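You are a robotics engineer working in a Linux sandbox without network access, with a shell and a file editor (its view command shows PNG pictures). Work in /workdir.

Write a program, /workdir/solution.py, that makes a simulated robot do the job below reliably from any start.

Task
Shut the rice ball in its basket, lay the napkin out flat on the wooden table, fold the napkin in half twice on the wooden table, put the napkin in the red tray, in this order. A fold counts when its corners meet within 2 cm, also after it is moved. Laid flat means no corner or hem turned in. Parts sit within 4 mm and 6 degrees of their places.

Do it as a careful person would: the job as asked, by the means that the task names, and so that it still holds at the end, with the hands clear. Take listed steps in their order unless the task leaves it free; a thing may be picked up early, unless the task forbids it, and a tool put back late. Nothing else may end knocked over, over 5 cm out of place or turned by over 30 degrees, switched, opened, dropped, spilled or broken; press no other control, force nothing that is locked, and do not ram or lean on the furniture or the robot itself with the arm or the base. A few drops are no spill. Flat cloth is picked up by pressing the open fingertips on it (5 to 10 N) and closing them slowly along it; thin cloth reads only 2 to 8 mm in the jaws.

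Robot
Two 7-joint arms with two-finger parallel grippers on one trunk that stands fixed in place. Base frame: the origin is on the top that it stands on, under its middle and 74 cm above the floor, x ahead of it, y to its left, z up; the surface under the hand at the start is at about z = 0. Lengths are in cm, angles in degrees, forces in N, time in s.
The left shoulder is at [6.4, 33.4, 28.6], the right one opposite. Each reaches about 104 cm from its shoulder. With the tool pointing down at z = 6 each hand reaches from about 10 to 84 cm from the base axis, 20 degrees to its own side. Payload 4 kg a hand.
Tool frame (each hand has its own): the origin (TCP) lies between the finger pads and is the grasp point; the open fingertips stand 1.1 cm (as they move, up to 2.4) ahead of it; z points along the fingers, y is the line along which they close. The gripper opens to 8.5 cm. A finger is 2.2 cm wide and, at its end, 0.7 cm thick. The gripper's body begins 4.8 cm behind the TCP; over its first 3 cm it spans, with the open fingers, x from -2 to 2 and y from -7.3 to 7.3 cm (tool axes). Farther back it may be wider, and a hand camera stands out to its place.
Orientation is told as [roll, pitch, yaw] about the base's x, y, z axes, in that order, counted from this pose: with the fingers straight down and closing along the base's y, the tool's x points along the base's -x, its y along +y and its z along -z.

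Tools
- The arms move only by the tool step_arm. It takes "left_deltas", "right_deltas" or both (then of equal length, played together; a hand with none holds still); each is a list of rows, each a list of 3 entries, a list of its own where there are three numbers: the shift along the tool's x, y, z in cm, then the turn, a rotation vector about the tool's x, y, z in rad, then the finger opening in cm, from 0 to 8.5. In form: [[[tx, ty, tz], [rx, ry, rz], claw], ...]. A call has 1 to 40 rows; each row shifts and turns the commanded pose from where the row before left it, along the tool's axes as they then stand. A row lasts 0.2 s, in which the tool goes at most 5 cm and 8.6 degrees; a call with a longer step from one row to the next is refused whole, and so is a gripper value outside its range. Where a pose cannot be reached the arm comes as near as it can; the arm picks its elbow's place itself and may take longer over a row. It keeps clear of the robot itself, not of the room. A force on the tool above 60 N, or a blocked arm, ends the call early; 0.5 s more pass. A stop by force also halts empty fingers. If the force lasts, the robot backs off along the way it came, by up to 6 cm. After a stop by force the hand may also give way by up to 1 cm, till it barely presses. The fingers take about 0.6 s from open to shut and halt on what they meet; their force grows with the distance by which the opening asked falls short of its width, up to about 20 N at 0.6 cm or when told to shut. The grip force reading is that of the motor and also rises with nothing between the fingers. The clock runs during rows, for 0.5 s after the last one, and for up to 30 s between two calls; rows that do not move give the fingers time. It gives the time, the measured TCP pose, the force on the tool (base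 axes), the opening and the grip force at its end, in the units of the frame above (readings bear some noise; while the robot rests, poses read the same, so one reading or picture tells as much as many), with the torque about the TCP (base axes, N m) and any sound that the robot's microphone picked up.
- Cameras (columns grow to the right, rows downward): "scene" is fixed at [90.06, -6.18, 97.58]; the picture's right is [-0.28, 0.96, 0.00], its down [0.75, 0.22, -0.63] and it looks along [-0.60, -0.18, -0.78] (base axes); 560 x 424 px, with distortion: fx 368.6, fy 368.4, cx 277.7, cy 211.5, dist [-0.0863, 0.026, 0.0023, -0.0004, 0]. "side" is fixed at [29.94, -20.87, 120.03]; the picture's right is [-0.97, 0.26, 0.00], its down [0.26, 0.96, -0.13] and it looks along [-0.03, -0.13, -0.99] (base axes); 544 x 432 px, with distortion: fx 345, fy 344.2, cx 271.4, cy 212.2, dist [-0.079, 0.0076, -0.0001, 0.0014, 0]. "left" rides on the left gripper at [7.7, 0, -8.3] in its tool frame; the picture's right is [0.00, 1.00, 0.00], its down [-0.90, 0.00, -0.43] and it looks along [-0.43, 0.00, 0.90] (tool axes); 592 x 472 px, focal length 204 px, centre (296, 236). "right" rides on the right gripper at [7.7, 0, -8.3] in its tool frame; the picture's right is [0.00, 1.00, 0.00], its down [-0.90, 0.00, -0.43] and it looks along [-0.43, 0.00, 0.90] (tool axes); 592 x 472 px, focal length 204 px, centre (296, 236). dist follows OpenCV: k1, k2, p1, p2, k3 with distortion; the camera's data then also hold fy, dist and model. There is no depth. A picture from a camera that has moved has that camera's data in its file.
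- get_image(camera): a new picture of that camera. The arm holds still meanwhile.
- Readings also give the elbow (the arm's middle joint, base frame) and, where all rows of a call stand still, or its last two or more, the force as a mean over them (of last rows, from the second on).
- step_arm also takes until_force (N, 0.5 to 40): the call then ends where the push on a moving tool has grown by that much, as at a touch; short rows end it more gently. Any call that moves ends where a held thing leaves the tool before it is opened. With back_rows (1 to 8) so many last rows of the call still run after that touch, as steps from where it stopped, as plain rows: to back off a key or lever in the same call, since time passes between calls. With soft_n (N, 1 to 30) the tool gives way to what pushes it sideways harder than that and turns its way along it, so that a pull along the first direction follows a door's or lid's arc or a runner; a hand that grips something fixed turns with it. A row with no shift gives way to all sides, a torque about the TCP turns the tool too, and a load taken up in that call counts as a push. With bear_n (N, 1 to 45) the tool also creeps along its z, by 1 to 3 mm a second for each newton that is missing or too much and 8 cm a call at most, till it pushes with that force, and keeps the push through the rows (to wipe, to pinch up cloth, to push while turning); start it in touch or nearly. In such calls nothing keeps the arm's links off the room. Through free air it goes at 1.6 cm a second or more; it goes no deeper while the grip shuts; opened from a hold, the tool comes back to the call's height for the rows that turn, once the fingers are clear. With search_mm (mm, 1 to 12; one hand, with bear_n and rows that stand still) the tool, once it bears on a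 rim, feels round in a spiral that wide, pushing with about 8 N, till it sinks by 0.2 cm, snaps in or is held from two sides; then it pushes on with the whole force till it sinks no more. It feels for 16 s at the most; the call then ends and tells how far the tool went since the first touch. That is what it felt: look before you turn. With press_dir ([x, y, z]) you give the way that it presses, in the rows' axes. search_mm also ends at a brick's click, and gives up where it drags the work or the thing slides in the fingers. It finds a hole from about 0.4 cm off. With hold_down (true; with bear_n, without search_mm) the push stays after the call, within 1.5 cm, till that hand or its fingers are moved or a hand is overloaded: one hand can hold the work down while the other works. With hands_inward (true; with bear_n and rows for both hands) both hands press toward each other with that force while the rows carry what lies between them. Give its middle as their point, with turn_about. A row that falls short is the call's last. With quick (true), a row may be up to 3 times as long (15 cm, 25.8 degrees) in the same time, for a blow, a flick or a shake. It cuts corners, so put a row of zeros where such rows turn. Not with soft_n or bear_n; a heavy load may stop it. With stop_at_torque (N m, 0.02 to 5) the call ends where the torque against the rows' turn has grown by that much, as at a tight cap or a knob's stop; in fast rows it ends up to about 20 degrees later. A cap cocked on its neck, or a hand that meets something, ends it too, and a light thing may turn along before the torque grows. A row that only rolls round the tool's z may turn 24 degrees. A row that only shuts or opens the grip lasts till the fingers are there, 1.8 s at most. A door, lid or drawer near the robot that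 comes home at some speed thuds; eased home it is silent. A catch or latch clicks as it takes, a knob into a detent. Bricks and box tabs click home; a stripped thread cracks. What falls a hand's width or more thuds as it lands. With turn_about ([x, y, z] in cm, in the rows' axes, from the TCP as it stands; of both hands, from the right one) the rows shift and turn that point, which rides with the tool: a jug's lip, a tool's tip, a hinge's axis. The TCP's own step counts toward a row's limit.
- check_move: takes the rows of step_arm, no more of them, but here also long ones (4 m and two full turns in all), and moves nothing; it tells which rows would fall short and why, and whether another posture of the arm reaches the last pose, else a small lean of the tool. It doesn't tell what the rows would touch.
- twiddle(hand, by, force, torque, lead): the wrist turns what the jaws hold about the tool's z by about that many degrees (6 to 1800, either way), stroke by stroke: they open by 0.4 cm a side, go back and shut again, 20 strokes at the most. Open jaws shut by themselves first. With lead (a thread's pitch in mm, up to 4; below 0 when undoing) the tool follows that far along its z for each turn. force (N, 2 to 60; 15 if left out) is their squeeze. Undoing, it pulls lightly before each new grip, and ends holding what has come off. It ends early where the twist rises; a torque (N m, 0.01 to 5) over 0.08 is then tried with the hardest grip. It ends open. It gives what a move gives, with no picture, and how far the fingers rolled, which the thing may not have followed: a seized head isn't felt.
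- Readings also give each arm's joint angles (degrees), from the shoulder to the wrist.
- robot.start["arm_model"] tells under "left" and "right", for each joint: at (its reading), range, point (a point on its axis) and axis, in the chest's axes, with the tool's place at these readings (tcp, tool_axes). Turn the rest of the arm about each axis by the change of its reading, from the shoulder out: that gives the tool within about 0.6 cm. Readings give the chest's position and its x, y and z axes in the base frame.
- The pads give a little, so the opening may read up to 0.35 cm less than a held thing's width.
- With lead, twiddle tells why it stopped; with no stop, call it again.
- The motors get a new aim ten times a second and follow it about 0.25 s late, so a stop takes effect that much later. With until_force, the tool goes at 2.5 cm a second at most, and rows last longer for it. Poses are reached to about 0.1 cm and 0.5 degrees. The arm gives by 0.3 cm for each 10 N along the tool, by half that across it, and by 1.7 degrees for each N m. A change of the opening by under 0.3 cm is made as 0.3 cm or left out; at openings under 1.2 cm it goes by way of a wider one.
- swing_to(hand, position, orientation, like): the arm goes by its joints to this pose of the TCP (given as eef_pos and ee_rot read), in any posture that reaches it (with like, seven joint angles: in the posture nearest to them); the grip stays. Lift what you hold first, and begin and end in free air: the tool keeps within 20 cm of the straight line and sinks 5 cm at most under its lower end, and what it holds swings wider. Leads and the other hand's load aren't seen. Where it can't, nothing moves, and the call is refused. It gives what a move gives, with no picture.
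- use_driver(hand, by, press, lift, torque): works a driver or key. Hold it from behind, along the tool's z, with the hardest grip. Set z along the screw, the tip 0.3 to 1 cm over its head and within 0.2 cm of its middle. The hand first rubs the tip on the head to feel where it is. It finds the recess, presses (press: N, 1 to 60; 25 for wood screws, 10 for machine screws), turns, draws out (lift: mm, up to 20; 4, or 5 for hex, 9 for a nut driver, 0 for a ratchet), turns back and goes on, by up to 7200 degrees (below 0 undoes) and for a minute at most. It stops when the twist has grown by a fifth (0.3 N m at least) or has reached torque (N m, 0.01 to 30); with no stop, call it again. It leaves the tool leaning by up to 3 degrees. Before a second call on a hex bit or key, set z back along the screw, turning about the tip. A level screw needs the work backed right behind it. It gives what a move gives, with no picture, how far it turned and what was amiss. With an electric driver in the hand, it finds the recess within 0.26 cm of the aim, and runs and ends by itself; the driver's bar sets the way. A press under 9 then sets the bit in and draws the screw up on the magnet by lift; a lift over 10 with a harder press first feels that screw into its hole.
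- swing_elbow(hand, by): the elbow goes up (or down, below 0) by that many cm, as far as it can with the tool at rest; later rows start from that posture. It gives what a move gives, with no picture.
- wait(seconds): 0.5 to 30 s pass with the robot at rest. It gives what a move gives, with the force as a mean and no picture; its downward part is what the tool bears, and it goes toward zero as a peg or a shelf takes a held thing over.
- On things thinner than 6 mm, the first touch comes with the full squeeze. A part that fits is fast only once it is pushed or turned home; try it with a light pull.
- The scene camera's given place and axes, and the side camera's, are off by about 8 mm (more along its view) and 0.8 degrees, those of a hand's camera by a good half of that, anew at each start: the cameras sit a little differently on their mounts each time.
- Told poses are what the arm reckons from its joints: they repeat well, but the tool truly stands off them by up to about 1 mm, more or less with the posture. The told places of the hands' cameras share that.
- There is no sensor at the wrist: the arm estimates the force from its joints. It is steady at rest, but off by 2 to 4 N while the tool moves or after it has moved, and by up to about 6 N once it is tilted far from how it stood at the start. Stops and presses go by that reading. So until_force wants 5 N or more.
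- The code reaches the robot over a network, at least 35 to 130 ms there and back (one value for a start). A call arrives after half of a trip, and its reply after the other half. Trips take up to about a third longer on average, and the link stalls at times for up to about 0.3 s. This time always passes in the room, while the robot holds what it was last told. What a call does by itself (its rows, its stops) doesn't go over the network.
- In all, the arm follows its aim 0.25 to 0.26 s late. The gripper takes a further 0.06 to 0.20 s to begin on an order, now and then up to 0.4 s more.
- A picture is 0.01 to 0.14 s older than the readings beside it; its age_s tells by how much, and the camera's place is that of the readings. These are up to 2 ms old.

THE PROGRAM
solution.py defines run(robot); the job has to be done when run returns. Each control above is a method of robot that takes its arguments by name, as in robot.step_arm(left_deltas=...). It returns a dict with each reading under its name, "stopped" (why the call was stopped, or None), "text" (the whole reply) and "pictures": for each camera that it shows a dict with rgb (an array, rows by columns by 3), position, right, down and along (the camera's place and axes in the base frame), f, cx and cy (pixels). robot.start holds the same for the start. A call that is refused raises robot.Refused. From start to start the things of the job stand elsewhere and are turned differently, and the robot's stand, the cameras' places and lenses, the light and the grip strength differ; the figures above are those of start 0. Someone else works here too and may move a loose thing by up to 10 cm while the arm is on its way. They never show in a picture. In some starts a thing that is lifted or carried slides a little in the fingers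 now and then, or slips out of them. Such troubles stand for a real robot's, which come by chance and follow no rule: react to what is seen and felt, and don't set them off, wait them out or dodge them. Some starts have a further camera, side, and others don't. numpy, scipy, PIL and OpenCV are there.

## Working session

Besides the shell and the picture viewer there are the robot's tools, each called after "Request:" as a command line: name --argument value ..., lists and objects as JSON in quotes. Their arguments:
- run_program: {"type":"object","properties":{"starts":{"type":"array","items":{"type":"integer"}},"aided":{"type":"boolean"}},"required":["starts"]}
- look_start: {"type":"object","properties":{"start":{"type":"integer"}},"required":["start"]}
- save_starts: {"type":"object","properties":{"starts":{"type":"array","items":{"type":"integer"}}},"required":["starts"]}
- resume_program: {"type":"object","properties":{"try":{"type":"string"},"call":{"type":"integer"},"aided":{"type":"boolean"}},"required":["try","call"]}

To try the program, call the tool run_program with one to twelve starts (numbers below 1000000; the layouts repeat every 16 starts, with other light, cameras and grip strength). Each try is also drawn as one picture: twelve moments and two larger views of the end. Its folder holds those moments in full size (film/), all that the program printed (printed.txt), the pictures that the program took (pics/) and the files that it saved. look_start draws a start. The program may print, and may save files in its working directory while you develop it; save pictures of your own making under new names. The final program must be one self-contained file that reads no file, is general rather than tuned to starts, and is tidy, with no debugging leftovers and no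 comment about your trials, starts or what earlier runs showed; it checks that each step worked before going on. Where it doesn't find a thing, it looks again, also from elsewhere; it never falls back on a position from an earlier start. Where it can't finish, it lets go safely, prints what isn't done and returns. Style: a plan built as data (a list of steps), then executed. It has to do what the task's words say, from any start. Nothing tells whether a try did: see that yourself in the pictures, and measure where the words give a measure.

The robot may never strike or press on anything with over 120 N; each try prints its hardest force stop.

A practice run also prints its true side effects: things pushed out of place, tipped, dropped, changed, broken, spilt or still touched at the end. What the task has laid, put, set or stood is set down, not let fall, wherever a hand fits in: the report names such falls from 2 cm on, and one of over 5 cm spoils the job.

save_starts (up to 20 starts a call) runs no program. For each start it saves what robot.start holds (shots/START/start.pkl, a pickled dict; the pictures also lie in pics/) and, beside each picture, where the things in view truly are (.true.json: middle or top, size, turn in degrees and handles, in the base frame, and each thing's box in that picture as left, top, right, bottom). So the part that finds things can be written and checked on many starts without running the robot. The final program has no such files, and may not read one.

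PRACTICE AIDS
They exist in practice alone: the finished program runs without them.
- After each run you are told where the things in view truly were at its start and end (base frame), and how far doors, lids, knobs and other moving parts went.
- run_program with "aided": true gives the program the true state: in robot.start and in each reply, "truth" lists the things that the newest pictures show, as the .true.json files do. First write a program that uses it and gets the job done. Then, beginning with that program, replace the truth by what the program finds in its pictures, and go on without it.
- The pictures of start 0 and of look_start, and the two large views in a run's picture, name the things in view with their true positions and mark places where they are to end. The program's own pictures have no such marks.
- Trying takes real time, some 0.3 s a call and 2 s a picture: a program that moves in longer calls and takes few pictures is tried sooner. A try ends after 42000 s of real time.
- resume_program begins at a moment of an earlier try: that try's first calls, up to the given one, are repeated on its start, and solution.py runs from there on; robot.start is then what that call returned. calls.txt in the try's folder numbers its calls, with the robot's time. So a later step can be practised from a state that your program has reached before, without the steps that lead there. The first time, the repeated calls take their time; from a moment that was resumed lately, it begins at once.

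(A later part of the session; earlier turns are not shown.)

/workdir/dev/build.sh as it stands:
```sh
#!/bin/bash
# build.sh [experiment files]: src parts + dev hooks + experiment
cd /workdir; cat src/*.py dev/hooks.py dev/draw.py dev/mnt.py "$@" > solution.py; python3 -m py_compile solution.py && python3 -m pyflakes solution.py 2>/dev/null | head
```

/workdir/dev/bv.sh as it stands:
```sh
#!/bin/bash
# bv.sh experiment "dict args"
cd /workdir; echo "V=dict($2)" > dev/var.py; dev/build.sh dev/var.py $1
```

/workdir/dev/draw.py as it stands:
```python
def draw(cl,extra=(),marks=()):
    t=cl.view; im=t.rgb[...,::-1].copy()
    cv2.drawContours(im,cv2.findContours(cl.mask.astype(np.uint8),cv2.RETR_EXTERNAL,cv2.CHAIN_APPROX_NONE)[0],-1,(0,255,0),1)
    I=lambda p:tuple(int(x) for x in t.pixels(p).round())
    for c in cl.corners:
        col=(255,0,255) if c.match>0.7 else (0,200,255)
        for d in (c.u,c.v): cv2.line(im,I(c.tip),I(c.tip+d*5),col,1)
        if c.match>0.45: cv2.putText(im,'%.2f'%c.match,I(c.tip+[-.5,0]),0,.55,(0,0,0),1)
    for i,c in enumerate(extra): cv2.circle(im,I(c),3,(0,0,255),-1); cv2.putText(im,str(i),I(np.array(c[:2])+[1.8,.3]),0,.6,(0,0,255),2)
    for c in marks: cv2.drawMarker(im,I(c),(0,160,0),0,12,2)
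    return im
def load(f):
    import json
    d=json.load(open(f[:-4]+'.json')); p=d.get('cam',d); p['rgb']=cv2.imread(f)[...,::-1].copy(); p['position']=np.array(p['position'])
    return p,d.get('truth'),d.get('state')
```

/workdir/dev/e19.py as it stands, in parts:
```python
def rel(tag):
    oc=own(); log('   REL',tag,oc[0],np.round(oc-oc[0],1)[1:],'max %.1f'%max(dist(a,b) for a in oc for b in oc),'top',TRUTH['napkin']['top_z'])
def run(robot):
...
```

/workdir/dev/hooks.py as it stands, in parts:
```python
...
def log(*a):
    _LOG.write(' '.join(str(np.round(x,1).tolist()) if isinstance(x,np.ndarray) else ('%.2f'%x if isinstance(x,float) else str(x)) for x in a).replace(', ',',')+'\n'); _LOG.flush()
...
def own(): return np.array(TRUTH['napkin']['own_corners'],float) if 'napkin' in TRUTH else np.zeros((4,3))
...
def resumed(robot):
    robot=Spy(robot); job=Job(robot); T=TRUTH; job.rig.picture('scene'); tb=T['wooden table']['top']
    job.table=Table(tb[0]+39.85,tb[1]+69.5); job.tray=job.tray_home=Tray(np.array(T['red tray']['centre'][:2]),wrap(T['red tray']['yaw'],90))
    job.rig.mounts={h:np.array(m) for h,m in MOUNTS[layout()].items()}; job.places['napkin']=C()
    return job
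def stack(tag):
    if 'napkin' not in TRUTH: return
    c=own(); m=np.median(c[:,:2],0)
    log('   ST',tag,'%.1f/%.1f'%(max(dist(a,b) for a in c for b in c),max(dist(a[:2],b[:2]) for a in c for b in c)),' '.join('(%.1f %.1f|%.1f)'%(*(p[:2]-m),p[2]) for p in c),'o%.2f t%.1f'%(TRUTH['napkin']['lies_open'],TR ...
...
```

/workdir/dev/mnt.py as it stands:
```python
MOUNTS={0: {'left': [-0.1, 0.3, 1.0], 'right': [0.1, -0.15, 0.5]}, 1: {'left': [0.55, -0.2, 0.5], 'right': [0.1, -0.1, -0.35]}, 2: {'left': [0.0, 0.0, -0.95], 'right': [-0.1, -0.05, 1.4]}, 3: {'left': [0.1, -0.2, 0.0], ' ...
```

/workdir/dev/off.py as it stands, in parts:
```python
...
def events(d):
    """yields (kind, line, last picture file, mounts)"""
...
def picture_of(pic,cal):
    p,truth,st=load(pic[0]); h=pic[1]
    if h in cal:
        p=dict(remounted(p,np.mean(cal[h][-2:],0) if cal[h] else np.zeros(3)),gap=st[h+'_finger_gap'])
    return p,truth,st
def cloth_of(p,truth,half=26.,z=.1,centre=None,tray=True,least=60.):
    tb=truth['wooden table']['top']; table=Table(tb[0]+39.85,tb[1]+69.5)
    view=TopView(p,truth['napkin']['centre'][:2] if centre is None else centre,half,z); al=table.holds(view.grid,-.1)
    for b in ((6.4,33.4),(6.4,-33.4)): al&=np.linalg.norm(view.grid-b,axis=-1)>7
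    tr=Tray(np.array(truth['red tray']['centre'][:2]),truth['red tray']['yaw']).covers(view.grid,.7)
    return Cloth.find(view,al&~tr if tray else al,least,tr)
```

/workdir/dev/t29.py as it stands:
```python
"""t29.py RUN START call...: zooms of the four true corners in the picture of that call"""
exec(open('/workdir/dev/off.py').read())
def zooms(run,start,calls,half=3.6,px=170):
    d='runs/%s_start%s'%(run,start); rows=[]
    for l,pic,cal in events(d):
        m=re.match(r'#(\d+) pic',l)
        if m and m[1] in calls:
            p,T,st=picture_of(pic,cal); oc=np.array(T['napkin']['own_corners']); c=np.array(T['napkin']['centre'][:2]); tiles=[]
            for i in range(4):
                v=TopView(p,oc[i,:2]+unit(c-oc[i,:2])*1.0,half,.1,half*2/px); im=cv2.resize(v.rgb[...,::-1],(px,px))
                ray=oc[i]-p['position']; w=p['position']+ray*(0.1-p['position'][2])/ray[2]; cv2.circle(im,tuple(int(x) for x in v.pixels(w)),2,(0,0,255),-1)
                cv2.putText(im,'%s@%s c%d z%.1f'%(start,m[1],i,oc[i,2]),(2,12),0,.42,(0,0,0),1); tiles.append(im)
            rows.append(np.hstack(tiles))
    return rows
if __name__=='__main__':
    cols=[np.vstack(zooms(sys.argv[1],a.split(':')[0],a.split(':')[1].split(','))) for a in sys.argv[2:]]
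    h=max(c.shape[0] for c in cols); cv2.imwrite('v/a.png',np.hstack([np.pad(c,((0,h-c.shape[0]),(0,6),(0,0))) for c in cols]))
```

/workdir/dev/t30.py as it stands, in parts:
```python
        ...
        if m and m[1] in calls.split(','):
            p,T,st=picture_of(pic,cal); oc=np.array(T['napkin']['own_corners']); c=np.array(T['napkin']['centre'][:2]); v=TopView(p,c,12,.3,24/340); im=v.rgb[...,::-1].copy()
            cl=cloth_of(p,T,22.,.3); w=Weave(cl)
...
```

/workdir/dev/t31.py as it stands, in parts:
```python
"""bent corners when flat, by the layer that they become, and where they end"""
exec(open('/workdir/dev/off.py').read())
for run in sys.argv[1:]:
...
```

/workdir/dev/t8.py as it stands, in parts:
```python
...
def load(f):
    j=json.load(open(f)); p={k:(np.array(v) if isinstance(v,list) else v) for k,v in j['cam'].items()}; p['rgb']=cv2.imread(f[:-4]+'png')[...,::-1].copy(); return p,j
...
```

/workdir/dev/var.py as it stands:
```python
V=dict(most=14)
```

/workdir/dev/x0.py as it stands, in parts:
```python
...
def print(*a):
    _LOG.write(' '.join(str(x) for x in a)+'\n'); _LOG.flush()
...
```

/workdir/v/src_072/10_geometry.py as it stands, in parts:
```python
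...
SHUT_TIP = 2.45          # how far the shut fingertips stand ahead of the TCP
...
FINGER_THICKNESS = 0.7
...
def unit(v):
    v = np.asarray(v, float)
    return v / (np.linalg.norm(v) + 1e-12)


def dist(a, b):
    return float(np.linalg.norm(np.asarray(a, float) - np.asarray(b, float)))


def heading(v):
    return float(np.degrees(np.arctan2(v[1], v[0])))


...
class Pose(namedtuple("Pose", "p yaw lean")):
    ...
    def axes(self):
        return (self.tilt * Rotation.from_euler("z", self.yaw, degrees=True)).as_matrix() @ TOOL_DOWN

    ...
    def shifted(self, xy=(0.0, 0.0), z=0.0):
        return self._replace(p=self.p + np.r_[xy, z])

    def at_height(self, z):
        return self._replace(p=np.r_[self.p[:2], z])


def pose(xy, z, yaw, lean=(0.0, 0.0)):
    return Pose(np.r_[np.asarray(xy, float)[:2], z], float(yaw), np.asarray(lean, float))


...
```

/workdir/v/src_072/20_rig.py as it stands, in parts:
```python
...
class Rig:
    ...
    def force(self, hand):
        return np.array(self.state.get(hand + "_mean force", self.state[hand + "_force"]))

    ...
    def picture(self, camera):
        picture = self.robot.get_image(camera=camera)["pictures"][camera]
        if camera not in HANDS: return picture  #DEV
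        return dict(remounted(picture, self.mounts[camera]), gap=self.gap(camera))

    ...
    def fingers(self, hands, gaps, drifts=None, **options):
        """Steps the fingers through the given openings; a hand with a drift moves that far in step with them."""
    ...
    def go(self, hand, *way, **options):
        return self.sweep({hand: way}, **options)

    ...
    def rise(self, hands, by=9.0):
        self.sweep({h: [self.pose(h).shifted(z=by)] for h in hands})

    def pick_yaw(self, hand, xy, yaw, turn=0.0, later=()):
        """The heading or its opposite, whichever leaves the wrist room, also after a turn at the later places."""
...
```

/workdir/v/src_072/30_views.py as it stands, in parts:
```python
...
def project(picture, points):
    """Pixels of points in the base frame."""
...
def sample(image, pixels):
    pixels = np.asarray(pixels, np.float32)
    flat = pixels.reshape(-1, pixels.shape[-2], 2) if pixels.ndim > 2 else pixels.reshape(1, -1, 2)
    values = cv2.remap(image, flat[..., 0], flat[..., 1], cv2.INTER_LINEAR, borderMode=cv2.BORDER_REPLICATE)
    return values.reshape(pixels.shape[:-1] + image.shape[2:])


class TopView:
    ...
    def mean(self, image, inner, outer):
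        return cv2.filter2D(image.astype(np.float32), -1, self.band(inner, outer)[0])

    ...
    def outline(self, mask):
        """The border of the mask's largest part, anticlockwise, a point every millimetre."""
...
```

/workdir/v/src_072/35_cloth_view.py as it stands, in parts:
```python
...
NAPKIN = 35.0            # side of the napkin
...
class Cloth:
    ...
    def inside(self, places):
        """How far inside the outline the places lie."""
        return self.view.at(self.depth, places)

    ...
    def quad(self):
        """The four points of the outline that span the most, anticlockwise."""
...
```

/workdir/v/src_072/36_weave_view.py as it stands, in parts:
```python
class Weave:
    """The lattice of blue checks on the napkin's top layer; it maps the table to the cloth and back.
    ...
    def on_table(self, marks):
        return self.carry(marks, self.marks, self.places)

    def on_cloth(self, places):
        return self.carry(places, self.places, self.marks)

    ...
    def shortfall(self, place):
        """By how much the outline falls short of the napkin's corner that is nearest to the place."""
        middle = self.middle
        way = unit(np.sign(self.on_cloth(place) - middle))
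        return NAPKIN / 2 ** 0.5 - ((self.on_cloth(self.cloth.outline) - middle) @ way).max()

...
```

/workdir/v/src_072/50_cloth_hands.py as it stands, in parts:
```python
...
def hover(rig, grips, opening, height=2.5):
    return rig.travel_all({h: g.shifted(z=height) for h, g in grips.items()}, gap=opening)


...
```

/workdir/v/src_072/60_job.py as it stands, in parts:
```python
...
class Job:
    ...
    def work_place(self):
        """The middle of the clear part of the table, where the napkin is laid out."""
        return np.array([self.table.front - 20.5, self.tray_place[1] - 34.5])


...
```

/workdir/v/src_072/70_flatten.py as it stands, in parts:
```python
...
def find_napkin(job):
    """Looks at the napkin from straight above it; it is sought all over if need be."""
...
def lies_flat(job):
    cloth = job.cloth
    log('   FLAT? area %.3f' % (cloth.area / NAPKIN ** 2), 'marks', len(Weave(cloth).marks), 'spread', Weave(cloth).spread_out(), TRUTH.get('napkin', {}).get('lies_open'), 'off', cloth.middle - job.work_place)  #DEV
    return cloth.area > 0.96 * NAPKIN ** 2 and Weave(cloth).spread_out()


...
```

```bash
cd /workdir && grep -E "^STEP" runs/071_start164/log.txt | awk '{printf "%s@%s ", $2, $NF}'; echo; awk '/^#/{n=substr($1,2)+0} n>=215&&n<=258 && /NAP|ST /{print n, $0}' runs/072_start174/log.txt | sed -E 's/ +/ /g; s/ top.*//' | cut -c1-140; python3 dev/t29.py 072 174:231,251,258,277 178:304,326,333,350
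```

```text
look_about@11 put_ball_in_basket@38 shut_basket@55 clear_tray@55 make_room@65 lay_out@134 lay_out@160 fold_once@182 slide_to_edge@196 fold_again@219 check_folds@223 turn_to_edge@237 bring_tray@248 put_in_tray@267 return_tray@281 
217 NAP v24 [[20.3,-22.0,0.1],[53.1,-23.5,0.1],[52.8,11.8,0.3],[18.6,9.4,1.9]] 0.94
222 NAP stroked [[19.1,-23.1,0.1],[51.6,-23.5,0.1],[50.9,11.6,0.1],[15.7,10.2,0.9]] 0.97
224 NAP v25 [[19.1,-23.1,0.1],[51.6,-23.5,0.1],[50.9,11.6,0.1],[15.7,10.2,0.9]] 0.97
229 NAP stroked [[19.5,-23.1,0.1],[54.5,-23.6,0.1],[53.7,12.0,0.1],[18.6,10.0,1.2]] 0.98
231 NAP v26 [[19.5,-23.1,0.1],[54.5,-23.6,0.1],[53.7,12.0,0.1],[18.6,10.0,1.2]] 0.98
239 NAP pinched [[19.7,-23.2,0.1],[54.8,-21.7,0.1],[53.8,10.7,0.1],[18.7,8.6,1.0]] 0.90
242 NAP hung [[19.2,-7.0,2.5],[53.5,-5.5,1.6],[54.5,-5.8,2.0],[19.5,-6.8,1.8]] 0.06
245 NAP laid [[17.7,-2.7,0.8],[51.8,-3.8,0.2],[53.5,-2.0,0.3],[18.4,-2.1,1.1]] 0.49
247 ST strip 35.7/35.7 (-17.2 -0.3|0.8) (16.7 -1.4|0.2) (18.5 0.4|0.3) (-16.6 0.3|1.1) o0.51 t1.2
251 NAP v27 [[17.8,-2.7,0.8],[51.7,-3.8,0.2],[53.5,-2.0,0.3],[18.4,-2.1,1.1]] 0.51
256 NAP stroked [[23.0,-3.3,0.9],[56.8,-3.3,0.1],[58.5,-1.7,-0.5],[23.7,-2.6,1.2]] 0.51
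258 NAP v28 [[23.0,-3.3,0.9],[56.8,-3.3,0.1],[58.5,-1.7,-0.5],[23.7,-2.6,1.2]] 0.51
```

View /workdir/v/a.png

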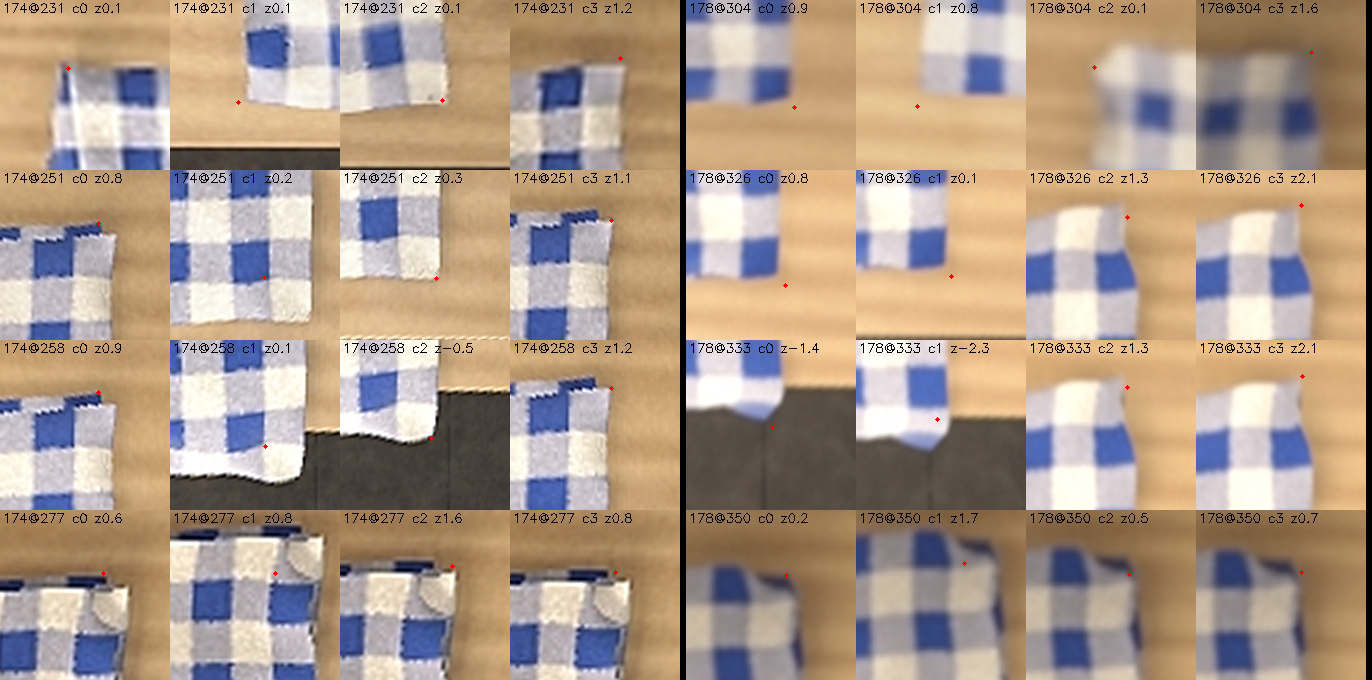

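```bash
cd /workdir && cat dev/mounts.py | head -20; python3 dev/mounts.py 069 071 072 >/dev/null 2>&1; head -c 300 dev/mnt.py; echo; cat > dev/e34.py <<'EOF'
def corner_log(tag,i):
    c=own(); m=c[:,:2].mean(0); log('   MARK',tag,'c%d'%i,c[i],'diag %.2f'%dist(c[i,:2],c[(i+2)%4,:2]),'others',c[[(i+k)%4 for k in (1,2,3)],:2])
def finger_pose(rig,hand,xy,z,out,gap,lean):
    at=pose(xy,z,rig.pick_yaw(hand,xy,heading(out)+90.0),lean*out)
    ahead=at.axes[:,1]*np.sign(at.axes[:2,1]@out)
    return at._replace(p=at.p-at.axes[:,2]*(SHUT_TIP-1.3*(gap/8.5)**3)+ahead*(gap/2+FINGER_THICKNESS))
def run(robot):
    job=resumed(robot); rig=job.rig; find_napkin(job)
    for rep in range(V.get('reps',2)):
        w=Weave(job.cloth); end=max(job.cloth.quad(),key=w.shortfall); sg=np.sign(w.on_cloth(end)-w.middle); tip=w.on_table(w.middle+sg*NAPKIN/2); out=unit(tip-w.on_table(w.middle+sg*10))
        i=int(np.linalg.norm(own()[:,:2]-tip,axis=1).argmin()); log('   MARK short',float(w.shortfall(end)),tip,out); corner_log('before',i)
        hand='left' if tip[1]>job.work_place[1] else 'right'; gap,lean=6.0,20.0
        at=finger_pose(rig,hand,tip-6.0*out,0.0,out,gap,lean)
        hover(rig,{hand:at},gap); rig.go(hand,at.shifted(z=0.5),speed=2.)
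        f=4.0+float(np.clip(rig.force(hand)[2],-2,5)); rig.fingers([hand],[gap]*5,bear_n=f); log('   MARK touch',float(rig.pose(hand).p[2]-at.p[2]))
        at=at.at_height(rig.pose(hand).p[2]+V.get('clear',0.35)); rig.go(hand,at)
        for d in (2.0,3.0,4.0,5.0):
            rig.go(hand,at.shifted(out*d),speed=1.0); rig.picture('scene'); corner_log('swept %.0f'%d,i)
        if rep>=V.get('pat',1):
            rig.fingers([hand],[gap]*10,bear_n=15.); rig.picture('scene'); corner_log('pressed',i)
        rig.rise([hand],6.0); rig.picture('scene'); corner_log('lifted',i)
        find_napkin(job); lies_flat(job); corner_log('after',i)
EOF
dev/bv.sh dev/e34.py "reps=2"
```

```text
"""mounts.py RUN -> dev/mnt.py : MOUNTS by layout"""
import sys,glob,re,numpy as np,os
out={}
for run in sys.argv[1:]:
  for d in sorted(glob.glob('/workdir/runs/%s_start*'%run)):
    cal={'left':[],'right':[]}
    for l in open(d+'/log.txt'):
        m=re.match(r'   CAL (\w+) (\[.*\])',l)
        if m: cal[m[1]].append(np.array(eval(m[2]))/10)
    out[int(d.split('start')[1])%16]={h:np.mean(v[-2:],0).round(2).tolist() for h,v in cal.items()}
open('/workdir/dev/mnt.py','w').write('MOUNTS=%r\n'%out)
MOUNTS={0: {'left': [-0.25, 0.1, -0.1], 'right': [0.4, -0.2, 0.75]}, 1: {'left': [-0.3, 0.3, 0.4], 'right': [-0.1, 0.6, 1.0]}, 2: {'left': [-0.05, 0.3, 0.8], 'right': [0.1, -0.2, -0.1]}, 3: {'left': [-0.5, 0.05, 0.15], 'right': [-0.4, 0.05, 1.4]}, 4: {'left': [0.1, -0.1, 0.2], 'right': [0.2, -0.2, -
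```

Request:
resume_program --try "072_start177" --call 215 --aided true

```text
start 177: the program ran to its end; ended at 435 s after 37 calls; force stops 0; side effects: rice tray was pushed out of place; picture: runs/073_start177/film.png
truly, at the start (base frame, cm): rice basket middle [45.5, -45.8, 4.0], turned -148.0 degrees; sticky rice ball middle [55.3, -66.9, 2.2], turned -6.0 degrees; woven lid middle [43.1, -77.4, 3.6], turned -57.0 degrees; napkin middle [18.8, -71.6, 1.8], its own corners [[21.5, -67.8, 0.1], [28.6, -72.0, 2.2], [21.7, -83.9, 0.1], [6.1, -66.1, 0.1]], 37% lying open; wooden table top [16.5, -17.5, 0.0], turned -90.0 degrees; rice tray top [38.3, 9.1, 0.4], turned 78.0 degrees; rice board middle [47.2, -65.7, 0.5], turned 82.0 degrees; red tray middle [38.3, 9.1, 1.0], turned 78.0 degrees
truly, at the end (base frame, cm): rice basket middle [45.6, -45.8, 4.0], turned -148.0 degrees; sticky rice ball middle [45.4, -45.8, 5.6], turned -5.0 degrees; woven lid middle [45.7, -45.8, 7.6], turned -59.0 degrees; napkin middle [36.9, -7.7, 0.1], its own corners [[53.9, 10.3, 0.2], [54.2, -24.7, 1.4], [19.3, -25.8, 0.1], [19.0, 9.5, 0.1]], 98% lying open; wooden table top [16.5, -17.5, 0.0], turned -90.0 degrees; rice tray top [37.1, 27.5, 0.4], turned 90.0 degrees; red tray middle [37.1, 27.5, 1.0], turned 90.0 degrees
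```

```bash
cd /workdir; grep -E "MARK|SHORT|FLAT" runs/073_start177/log.txt | cut -c1-130; python3 - <<'EOF'
import re,glob
L=open('/workdir/runs/073_start177/log.txt').read()
print(re.findall(r'#(\d+) pic right',L))
EOF
```

```text
   MARK short 1.98 [53.3,-23.6] [0.7,-0.7]
   MARK before c1 [50.6,-21.1,1.0] diag 45.62 others [[18.1,-24.7],[17.7,10.5],[52.6,11.5]]
   MARK touch -0.16
   MARK swept 2 c1 [50.8,-21.2,1.3] diag 45.83 others [[18.1,-24.7],[17.7,10.5],[52.6,11.5]]
   MARK swept 3 c1 [51.3,-21.8,1.8] diag 46.61 others [[18.1,-24.7],[17.7,10.5],[52.6,11.5]]
   MARK swept 4 c1 [52.9,-23.4,1.4] diag 48.87 others [[18.1,-24.7],[17.7,10.5],[52.6,11.5]]
   MARK swept 5 c1 [53.2,-23.8,0.6] diag 49.36 others [[18.1,-24.7],[17.7,10.5],[52.6,11.5]]
   MARK lifted c1 [52.4,-22.9,1.9] diag 48.16 others [[18.1,-24.7],[17.7,10.5],[52.6,11.5]]
   SHORT [0.5,0.7,0.2,0.4] 0.24
   FLAT? area 1.012 marks 100 spread True 0.99 off [-0.1,0.7]
   SHORT [0.5,0.7,0.2,0.4] 0.24
   MARK after c1 [52.4,-22.9,1.9] diag 48.16 others [[18.1,-24.7],[17.7,10.5],[52.6,11.5]]
   MARK short 0.69 [53.2,-23.5] [0.7,-0.7]
   MARK before c1 [52.4,-22.9,1.9] diag 48.16 others [[18.1,-24.7],[17.7,10.5],[52.6,11.5]]
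   MARK touch 0.15
   MARK swept 2 c1 [52.4,-22.9,1.9] diag 48.16 others [[18.1,-24.7],[17.7,10.5],[52.6,11.5]]
   MARK swept 3 c1 [52.4,-22.9,1.9] diag 48.16 others [[18.1,-24.7],[17.7,10.5],[52.6,11.5]]
   MARK swept 4 c1 [52.4,-22.9,1.9] diag 48.16 others [[18.1,-24.7],[17.7,10.5],[52.6,11.5]]
   MARK swept 5 c1 [53.1,-23.7,0.9] diag 49.22 others [[18.1,-24.7],[17.7,10.5],[52.6,11.5]]
   MARK pressed c1 [54.8,-25.2,0.1] diag 49.86 others [[19.3,-25.8],[19.0,9.5],[53.9,10.3]]
   MARK lifted c1 [54.2,-24.7,1.4] diag 49.08 others [[19.3,-25.8],[19.0,9.5],[53.9,10.3]]
   SHORT [0.4,0.2,0.2,0.4] 0.26
   FLAT? area 1.018 marks 100 spread True 0.98 off [1.2,-0.5]
   SHORT [0.4,0.2,0.2,0.4] 0.26
   MARK after c1 [54.2,-24.7,1.4] diag 49.08 others [[19.3,-25.8],[19.0,9.5],[53.9,10.3]]
['3', '19', '37']
```

```bash
cd /workdir && cat > dev/t32.py <<'EOF'
import re,sys,numpy as np
for d in sys.argv[1:]:
    print(d); n=0; prev=None
    for l in open('/workdir/runs/'+d+'/log.txt'):
        if l[0]=='#': n=int(l.split()[0][1:])
        if l.startswith('STEP fold_once'): break
        m=re.match(r'   NAP (v\d+|pinched|hung) (\[\[.*\]\]) (\S+)',l)
        if m and n>70:
            c=np.array(eval(m[2])); a,b=c[2,:2]-c[0,:2],c[3,:2]-c[1,:2]; s=(m[1][0],float(m[3])>.85)
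            if m[1]=='pinched' or (m[1][0]=='v' and float(m[3])>.6) or (m[1]=='hung' and c[:,2].max()<5): print(' ',n,m[1],'face %+d'%np.sign(a[0]*b[1]-a[1]*b[0]),m[3],c.tolist())
EOF
python3 dev/t32.py 072_start174 071_start164 | sed 's/, /,/g' | cut -c1-125
```

```text
072_start174
  85 pinched face -1 0.34 [[21.6,-75.2,0.9],[22.4,-84.8,1.0],[10.7,-87.0,0.1],[8.2,-62.4,0.1]]
  97 pinched face +1 0.27 [[37.2,-13.4,2.5],[39.8,-13.8,0.1],[25.0,-27.1,1.9],[28.9,-40.5,7.1]]
  111 pinched face -1 0.47 [[34.3,1.6,2.0],[45.8,11.2,0.1],[35.4,-13.5,0.3],[44.8,-28.2,0.1]]
  127 pinched face +1 0.36 [[30.5,-9.6,0.1],[25.4,6.4,2.1],[20.3,-25.5,0.1],[36.0,-25.8,0.1]]
  138 pinched face +1 0.31 [[31.1,-24.8,0.1],[36.7,-11.9,2.7],[24.7,-39.8,4.8],[30.8,-37.8,6.0]]
  157 pinched face -1 0.34 [[38.6,-8.4,1.5],[51.6,12.2,0.1],[39.9,-16.5,0.1],[47.6,-20.1,0.1]]
  168 pinched face +1 0.31 [[28.6,-36.9,7.8],[44.2,-15.1,0.1],[38.2,-8.3,1.0],[25.1,-21.6,2.4]]
  182 pinched face +1 0.35 [[47.2,-21.4,1.4],[39.9,-6.2,0.4],[51.7,13.3,2.4],[36.2,-10.6,1.6]]
  189 v20 face +1 0.86 [[52.5,-21.1,0.1],[46.5,12.9,0.1],[18.8,9.5,0.1],[18.0,-24.3,0.9]]
  196 v21 face +1 0.90 [[55.4,-20.6,0.1],[49.1,13.4,0.1],[20.9,9.4,0.1],[20.6,-24.9,0.4]]
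  204 v22 face +1 0.90 [[55.4,-20.6,0.1],[49.1,13.4,0.1],[20.9,9.4,0.1],[20.6,-24.9,0.4]]
  205 v23 face +1 0.90 [[55.4,-20.6,0.1],[49.1,13.4,0.1],[20.9,9.4,0.1],[20.6,-24.9,0.4]]
  210 pinched face +1 0.85 [[51.6,-19.2,0.2],[49.5,12.7,0.1],[21.4,9.1,0.4],[22.5,-24.4,1.6]]
  217 v24 face +1 0.94 [[20.3,-22.0,0.1],[53.1,-23.5,0.1],[52.8,11.8,0.3],[18.6,9.4,1.9]]
  224 v25 face +1 0.97 [[19.1,-23.1,0.1],[51.6,-23.5,0.1],[50.9,11.6,0.1],[15.7,10.2,0.9]]
  231 v26 face +1 0.98 [[19.5,-23.1,0.1],[54.5,-23.6,0.1],[53.7,12.0,0.1],[18.6,10.0,1.2]]
  239 pinched face +1 0.90 [[19.7,-23.2,0.1],[54.8,-21.7,0.1],[53.8,10.7,0.1],[18.7,8.6,1.0]]
  242 hung face -1 0.06 [[19.2,-7.0,2.5],[53.5,-5.5,1.6],[54.5,-5.8,2.0],[19.5,-6.8,1.8]]
071_start164
  83 pinched face -1 0.27 [[19.1,-73.0,0.1],[23.3,-81.0,1.2],[11.7,-80.9,0.1],[11.0,-62.6,0.1]]
  95 pinched face +1 0.30 [[28.4,-36.2,0.9],[36.0,-9.0,0.9],[28.1,-18.6,0.1],[28.6,-38.0,6.4]]
  109 pinched face -1 0.57 [[33.3,-15.2,0.1],[20.2,15.0,2.2],[44.1,-5.8,0.5],[23.2,-24.3,0.1]]
  118 v09 face -1 0.93 [[19.0,8.9,0.5],[53.1,10.9,0.1],[53.4,-23.4,0.5],[21.2,-23.7,0.1]]
  125 v10 face -1 0.94 [[16.3,9.1,0.5],[50.8,10.4,0.1],[51.2,-24.3,0.5],[18.8,-23.9,0.1]]
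  134 v11 face -1 0.97 [[19.1,9.0,0.5],[53.6,10.8,0.1],[54.0,-24.6,0.4],[19.9,-23.8,0.1]]
  138 v12 face -1 0.97 [[19.1,9.0,0.5],[53.6,10.8,0.1],[54.0,-24.6,0.4],[19.9,-23.8,0.1]]
  139 v13 face -1 0.97 [[19.1,9.0,0.5],[53.6,10.8,0.1],[54.0,-24.6,0.4],[19.9,-23.8,0.1]]
  144 pinched face -1 0.90 [[22.3,7.8,1.9],[51.4,10.1,0.1],[54.2,-23.9,0.3],[20.0,-23.4,0.1]]
  153 v14 face -1 0.94 [[19.3,-23.8,1.7],[18.9,10.0,0.1],[53.0,11.0,0.3],[53.0,-24.4,0.1]]
  160 v15 face -1 0.98 [[16.9,-24.3,1.4],[15.2,10.4,0.1],[50.4,11.8,0.3],[51.7,-23.5,0.1]]
  170 pinched face -1 0.91 [[17.0,-22.7,1.4],[15.5,9.1,0.1],[50.8,10.4,0.2],[52.0,-21.8,0.1]]
  173 hung face -1 0.08 [[16.5,-9.5,2.7],[16.2,-8.5,2.4],[51.1,-5.2,1.6],[49.9,-5.1,2.7]]
```

```bash
cd /workdir
cat > dev/t33.py <<'EOF'
exec(open('/workdir/dev/off.py').read())
import pickle
S=[]
for run in sys.argv[1:]:
  for d in sorted(glob.glob('runs/%s_start*'%run)):
    flat=None
    for l,pic,cal in events(d):
        if l.startswith('STEP lay_out True'): flat=picture_of(pic,cal)
        if l.startswith('STEP check_folds') and flat: S.append((d[-3:],flat,picture_of(pic,cal))); flat=None
pickle.dump(S,open('v/squares.pkl','wb')); print(len(S))
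EOF
python3 dev/t33.py 071 072; cat > dev/t34.py <<'EOF'
exec(open('/workdir/dev/off.py').read())
import pickle
tiles=[]; E=[]
for n,(p0,T0,_),(p,T,_) in pickle.load(open('v/squares.pkl','rb')):
    w0=Weave(cloth_of(p0,T0)); phase=(w0.middle+(17.5,-17.5))*(-1,-1)
    f=np.array(T0['napkin']['own_corners']); it=int(np.argmax(f[:,0]-f[:,1])); oc=np.array(T['napkin']['own_corners']); rear=np.argsort(f[:,0])[:2]; top=np.argsort(f[:,0])[2:]
    c=cloth_of(p,T,22.,.5); w=Weave(c)
    if len(w.marks)<10: print(n,'no lattice'); continue
    keep=c.inside(w.places)>0.7; w.places,w.marks=w.places[keep],w.marks[keep]
    o=w.on_cloth(c.outline[::2]); lo,hi=np.percentile(o,[12,88],axis=0); guess=np.array([lo[0],hi[1]])
    tip=phase+3.5*np.round((guess-phase)/3.5)
    near=(o[:,1]>tip[1]-7)&(o[:,1]<tip[1]-2); nx=(o[:,0]>tip[0]+2)&(o[:,0]<tip[0]+7)
    length=np.median(o[near&(o[:,0]>tip[0]+9),0])-tip[0]; peek=tip[0]-np.median(o[near&(o[:,0]<tip[0]+9),0]); peeky=np.median(o[nx&(o[:,1]>tip[1]-9),1])-tip[1]
    e=oc[rear,:2].mean(0)-oc[top,:2].mean(0)
    a,b=np.mgrid[0.25:1.2:.1,0.25:1.2:.1]; tri=(a+b<1.35); pts=np.c_[a[tri],-b[tri]]
    col=lambda m:np.array([c.view.at(L,w.on_table(m)).mean() for L in (c.view.warmth,np.log(c.view.light))])
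    d=col(tip+pts)-col(tip+(3.5,-3.5)+pts+(.3,-.3))
    print(n,'c%d'%it,'tiperr',(w.on_table(tip)-oc[it,:2]).round(1),'z%.1f'%oc[it,2],'len %.1f peek %.1f %.1f'%(length,peek,peeky),'e',e.round(1),'diff',d.round(2),'max %.1f'%max(dist(a,b) for a in oc for b in oc)); E.append((e[0],length,peek))
    g=np.stack(np.meshgrid(np.arange(-1.5,4.5,6/150),np.arange(-4.5,1.5,6/150),indexing='ij'),-1)+tip
    im=sample(p['rgb'],project(p,np.dstack([w.on_table(g.reshape(-1,2)).reshape(g.shape),np.full(g.shape[:2],.5)])))[...,::-1].copy()
    cv2.rectangle(im,(int(2.75*25),int(1.5*25)),(int(4.5*25),int(3.25*25)),(0,200,0),1); cv2.putText(im,'%s %.1f'%(n,max(dist(a,b) for a in oc for b in oc)),(2,12),0,.45,(0,0,0),1); tiles.append(im)
while len(tiles)%8: tiles.append(0*tiles[0])
cv2.imwrite('v/a.png',np.vstack([np.hstack(tiles[i:i+8]) for i in range(0,len(tiles),8)]))
E=np.array(E); k=np.polyfit(E[:,1],E[:,0],1); print(k,(np.polyval(k,E[:,1])-E[:,0]).std())
EOF
python3 dev/t34.py
```

```text
24
160 c0 tiperr [-0.1  0.2] z0.8 len 17.6 peek 0.2 0.4 e [-0.2 -0.2] diff [ 0.21 -0.04] max 0.9
161 c1 tiperr [-0.3 -0.1] z1.0 len 17.5 peek 0.2 0.2 e [-1.  -0.1] diff [-0.03  0.05] max 1.9
162 c2 tiperr [-0.1  0. ] z0.7 len 17.7 peek -0.2 0.8 e [1.3 0.5] diff [ 0.03 -0.25] max 1.9
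163 c3 tiperr [-0.4  0.1] z0.9 len 17.6 peek 0.1 0.7 e [0.3 0.7] diff [ 0.12 -0.2 ] max 1.4
164 c3 tiperr [-1.2  1.2] z0.5 len 17.6 peek 0.0 0.7 e [-0.6  1.2] diff [ 0.16 -0.23] max 2.5
165 c2 tiperr [ 0.1 -0.2] z0.6 len 17.6 peek -0.0 0.3 e [0.6 0.1] diff [ 0.01 -0.11] max 1.2
166 c3 tiperr [-0.1 -0.1] z0.4 len 17.6 peek 0.2 0.5 e [-0.1  0.5] diff [ 0.05 -0.15] max 0.9
167 no lattice
168 c0 tiperr [-0.4  0.2] z1.0 len 17.0 peek 0.4 0.7 e [-0.8  0.8] diff [0.18 0.02] max 1.5
169 c0 tiperr [-0.2  0.2] z1.3 len 18.0 peek 0.0 0.5 e [1.2 0.5] diff [0.03 0.2 ] max 1.8
170 c3 tiperr [-0.3  0.3] z0.4 len 17.6 peek -0.1 0.3 e [-0.  -0.1] diff [ 0.08 -0.19] max 0.7
171 c2 tiperr [-0.3 -0.8] z0.2 len 17.7 peek 0.0 1.4 e [0.4 0.7] diff [ 0.03 -0.21] max 1.4
174 c1 tiperr [-1.4  1.4] z0.8 len 17.4 peek 0.2 0.2 e [-1.3  0.4] diff [0.15 0.07] max 2.4
175 c2 tiperr [-0.1  0. ] z0.1 len 17.6 peek -0.4 0.7 e [0.3 0.6] diff [ 0.04 -0.14] max 1.4
176 c0 tiperr [0.1 0.1] z0.6 len 17.2 peek 0.2 0.1 e [-0.3 -0.5] diff [ 0.19 -0.05] max 0.9
178 c1 tiperr [-0.4  0.1] z0.7 len 17.2 peek 0.3 0.4 e [-0.4 -0. ] diff [ 0.05 -0.12] max 1.0
178 c1 tiperr [-2.   1.3] z1.7 len 17.8 peek 0.2 0.4 e [0.  0.9] diff [ 0.25 -0.54] max 2.5
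179 c2 tiperr [ 0.1 -0.2] z0.5 len 17.6 peek -0.0 0.3 e [0.5 0. ] diff [ 0.03 -0.14] max 0.9
180 c2 tiperr [-0.8  0.9] z2.0 len 16.5 peek 1.3 0.1 e [-1.6  0. ] diff [-0.07 -0.16] max 3.1
182 c2 tiperr [-0.3 -0. ] z1.3 len 16.9 peek 0.5 0.5 e [-0.1  0. ] diff [0.01 0.  ] max 1.4
182 c3 tiperr [-0.3  0. ] z0.5 len 19.0 peek -0.0 0.8 e [4.1 1.1] diff [ 0.04 -0.05] max 4.5
182 c3 tiperr [-0.3 -0.1] z0.8 len 17.6 peek 0.0 0.5 e [-0.1  0.2] diff [ 0.02 -0.08] max 0.8
183 c3 tiperr [-0.1  0.1] z0.5 len 17.2 peek 0.5 0.2 e [-0.7 -0.3] diff [ 0.01 -0.09] max 1.0
183 c3 tiperr [-0.1  0.3] z1.3 len 16.8 peek 0.5 0.1 e [-0.8 -0.2] diff [0.01 0.01] max 1.7
[  2.01158556 -35.14973194] 0.5770942394276423
```

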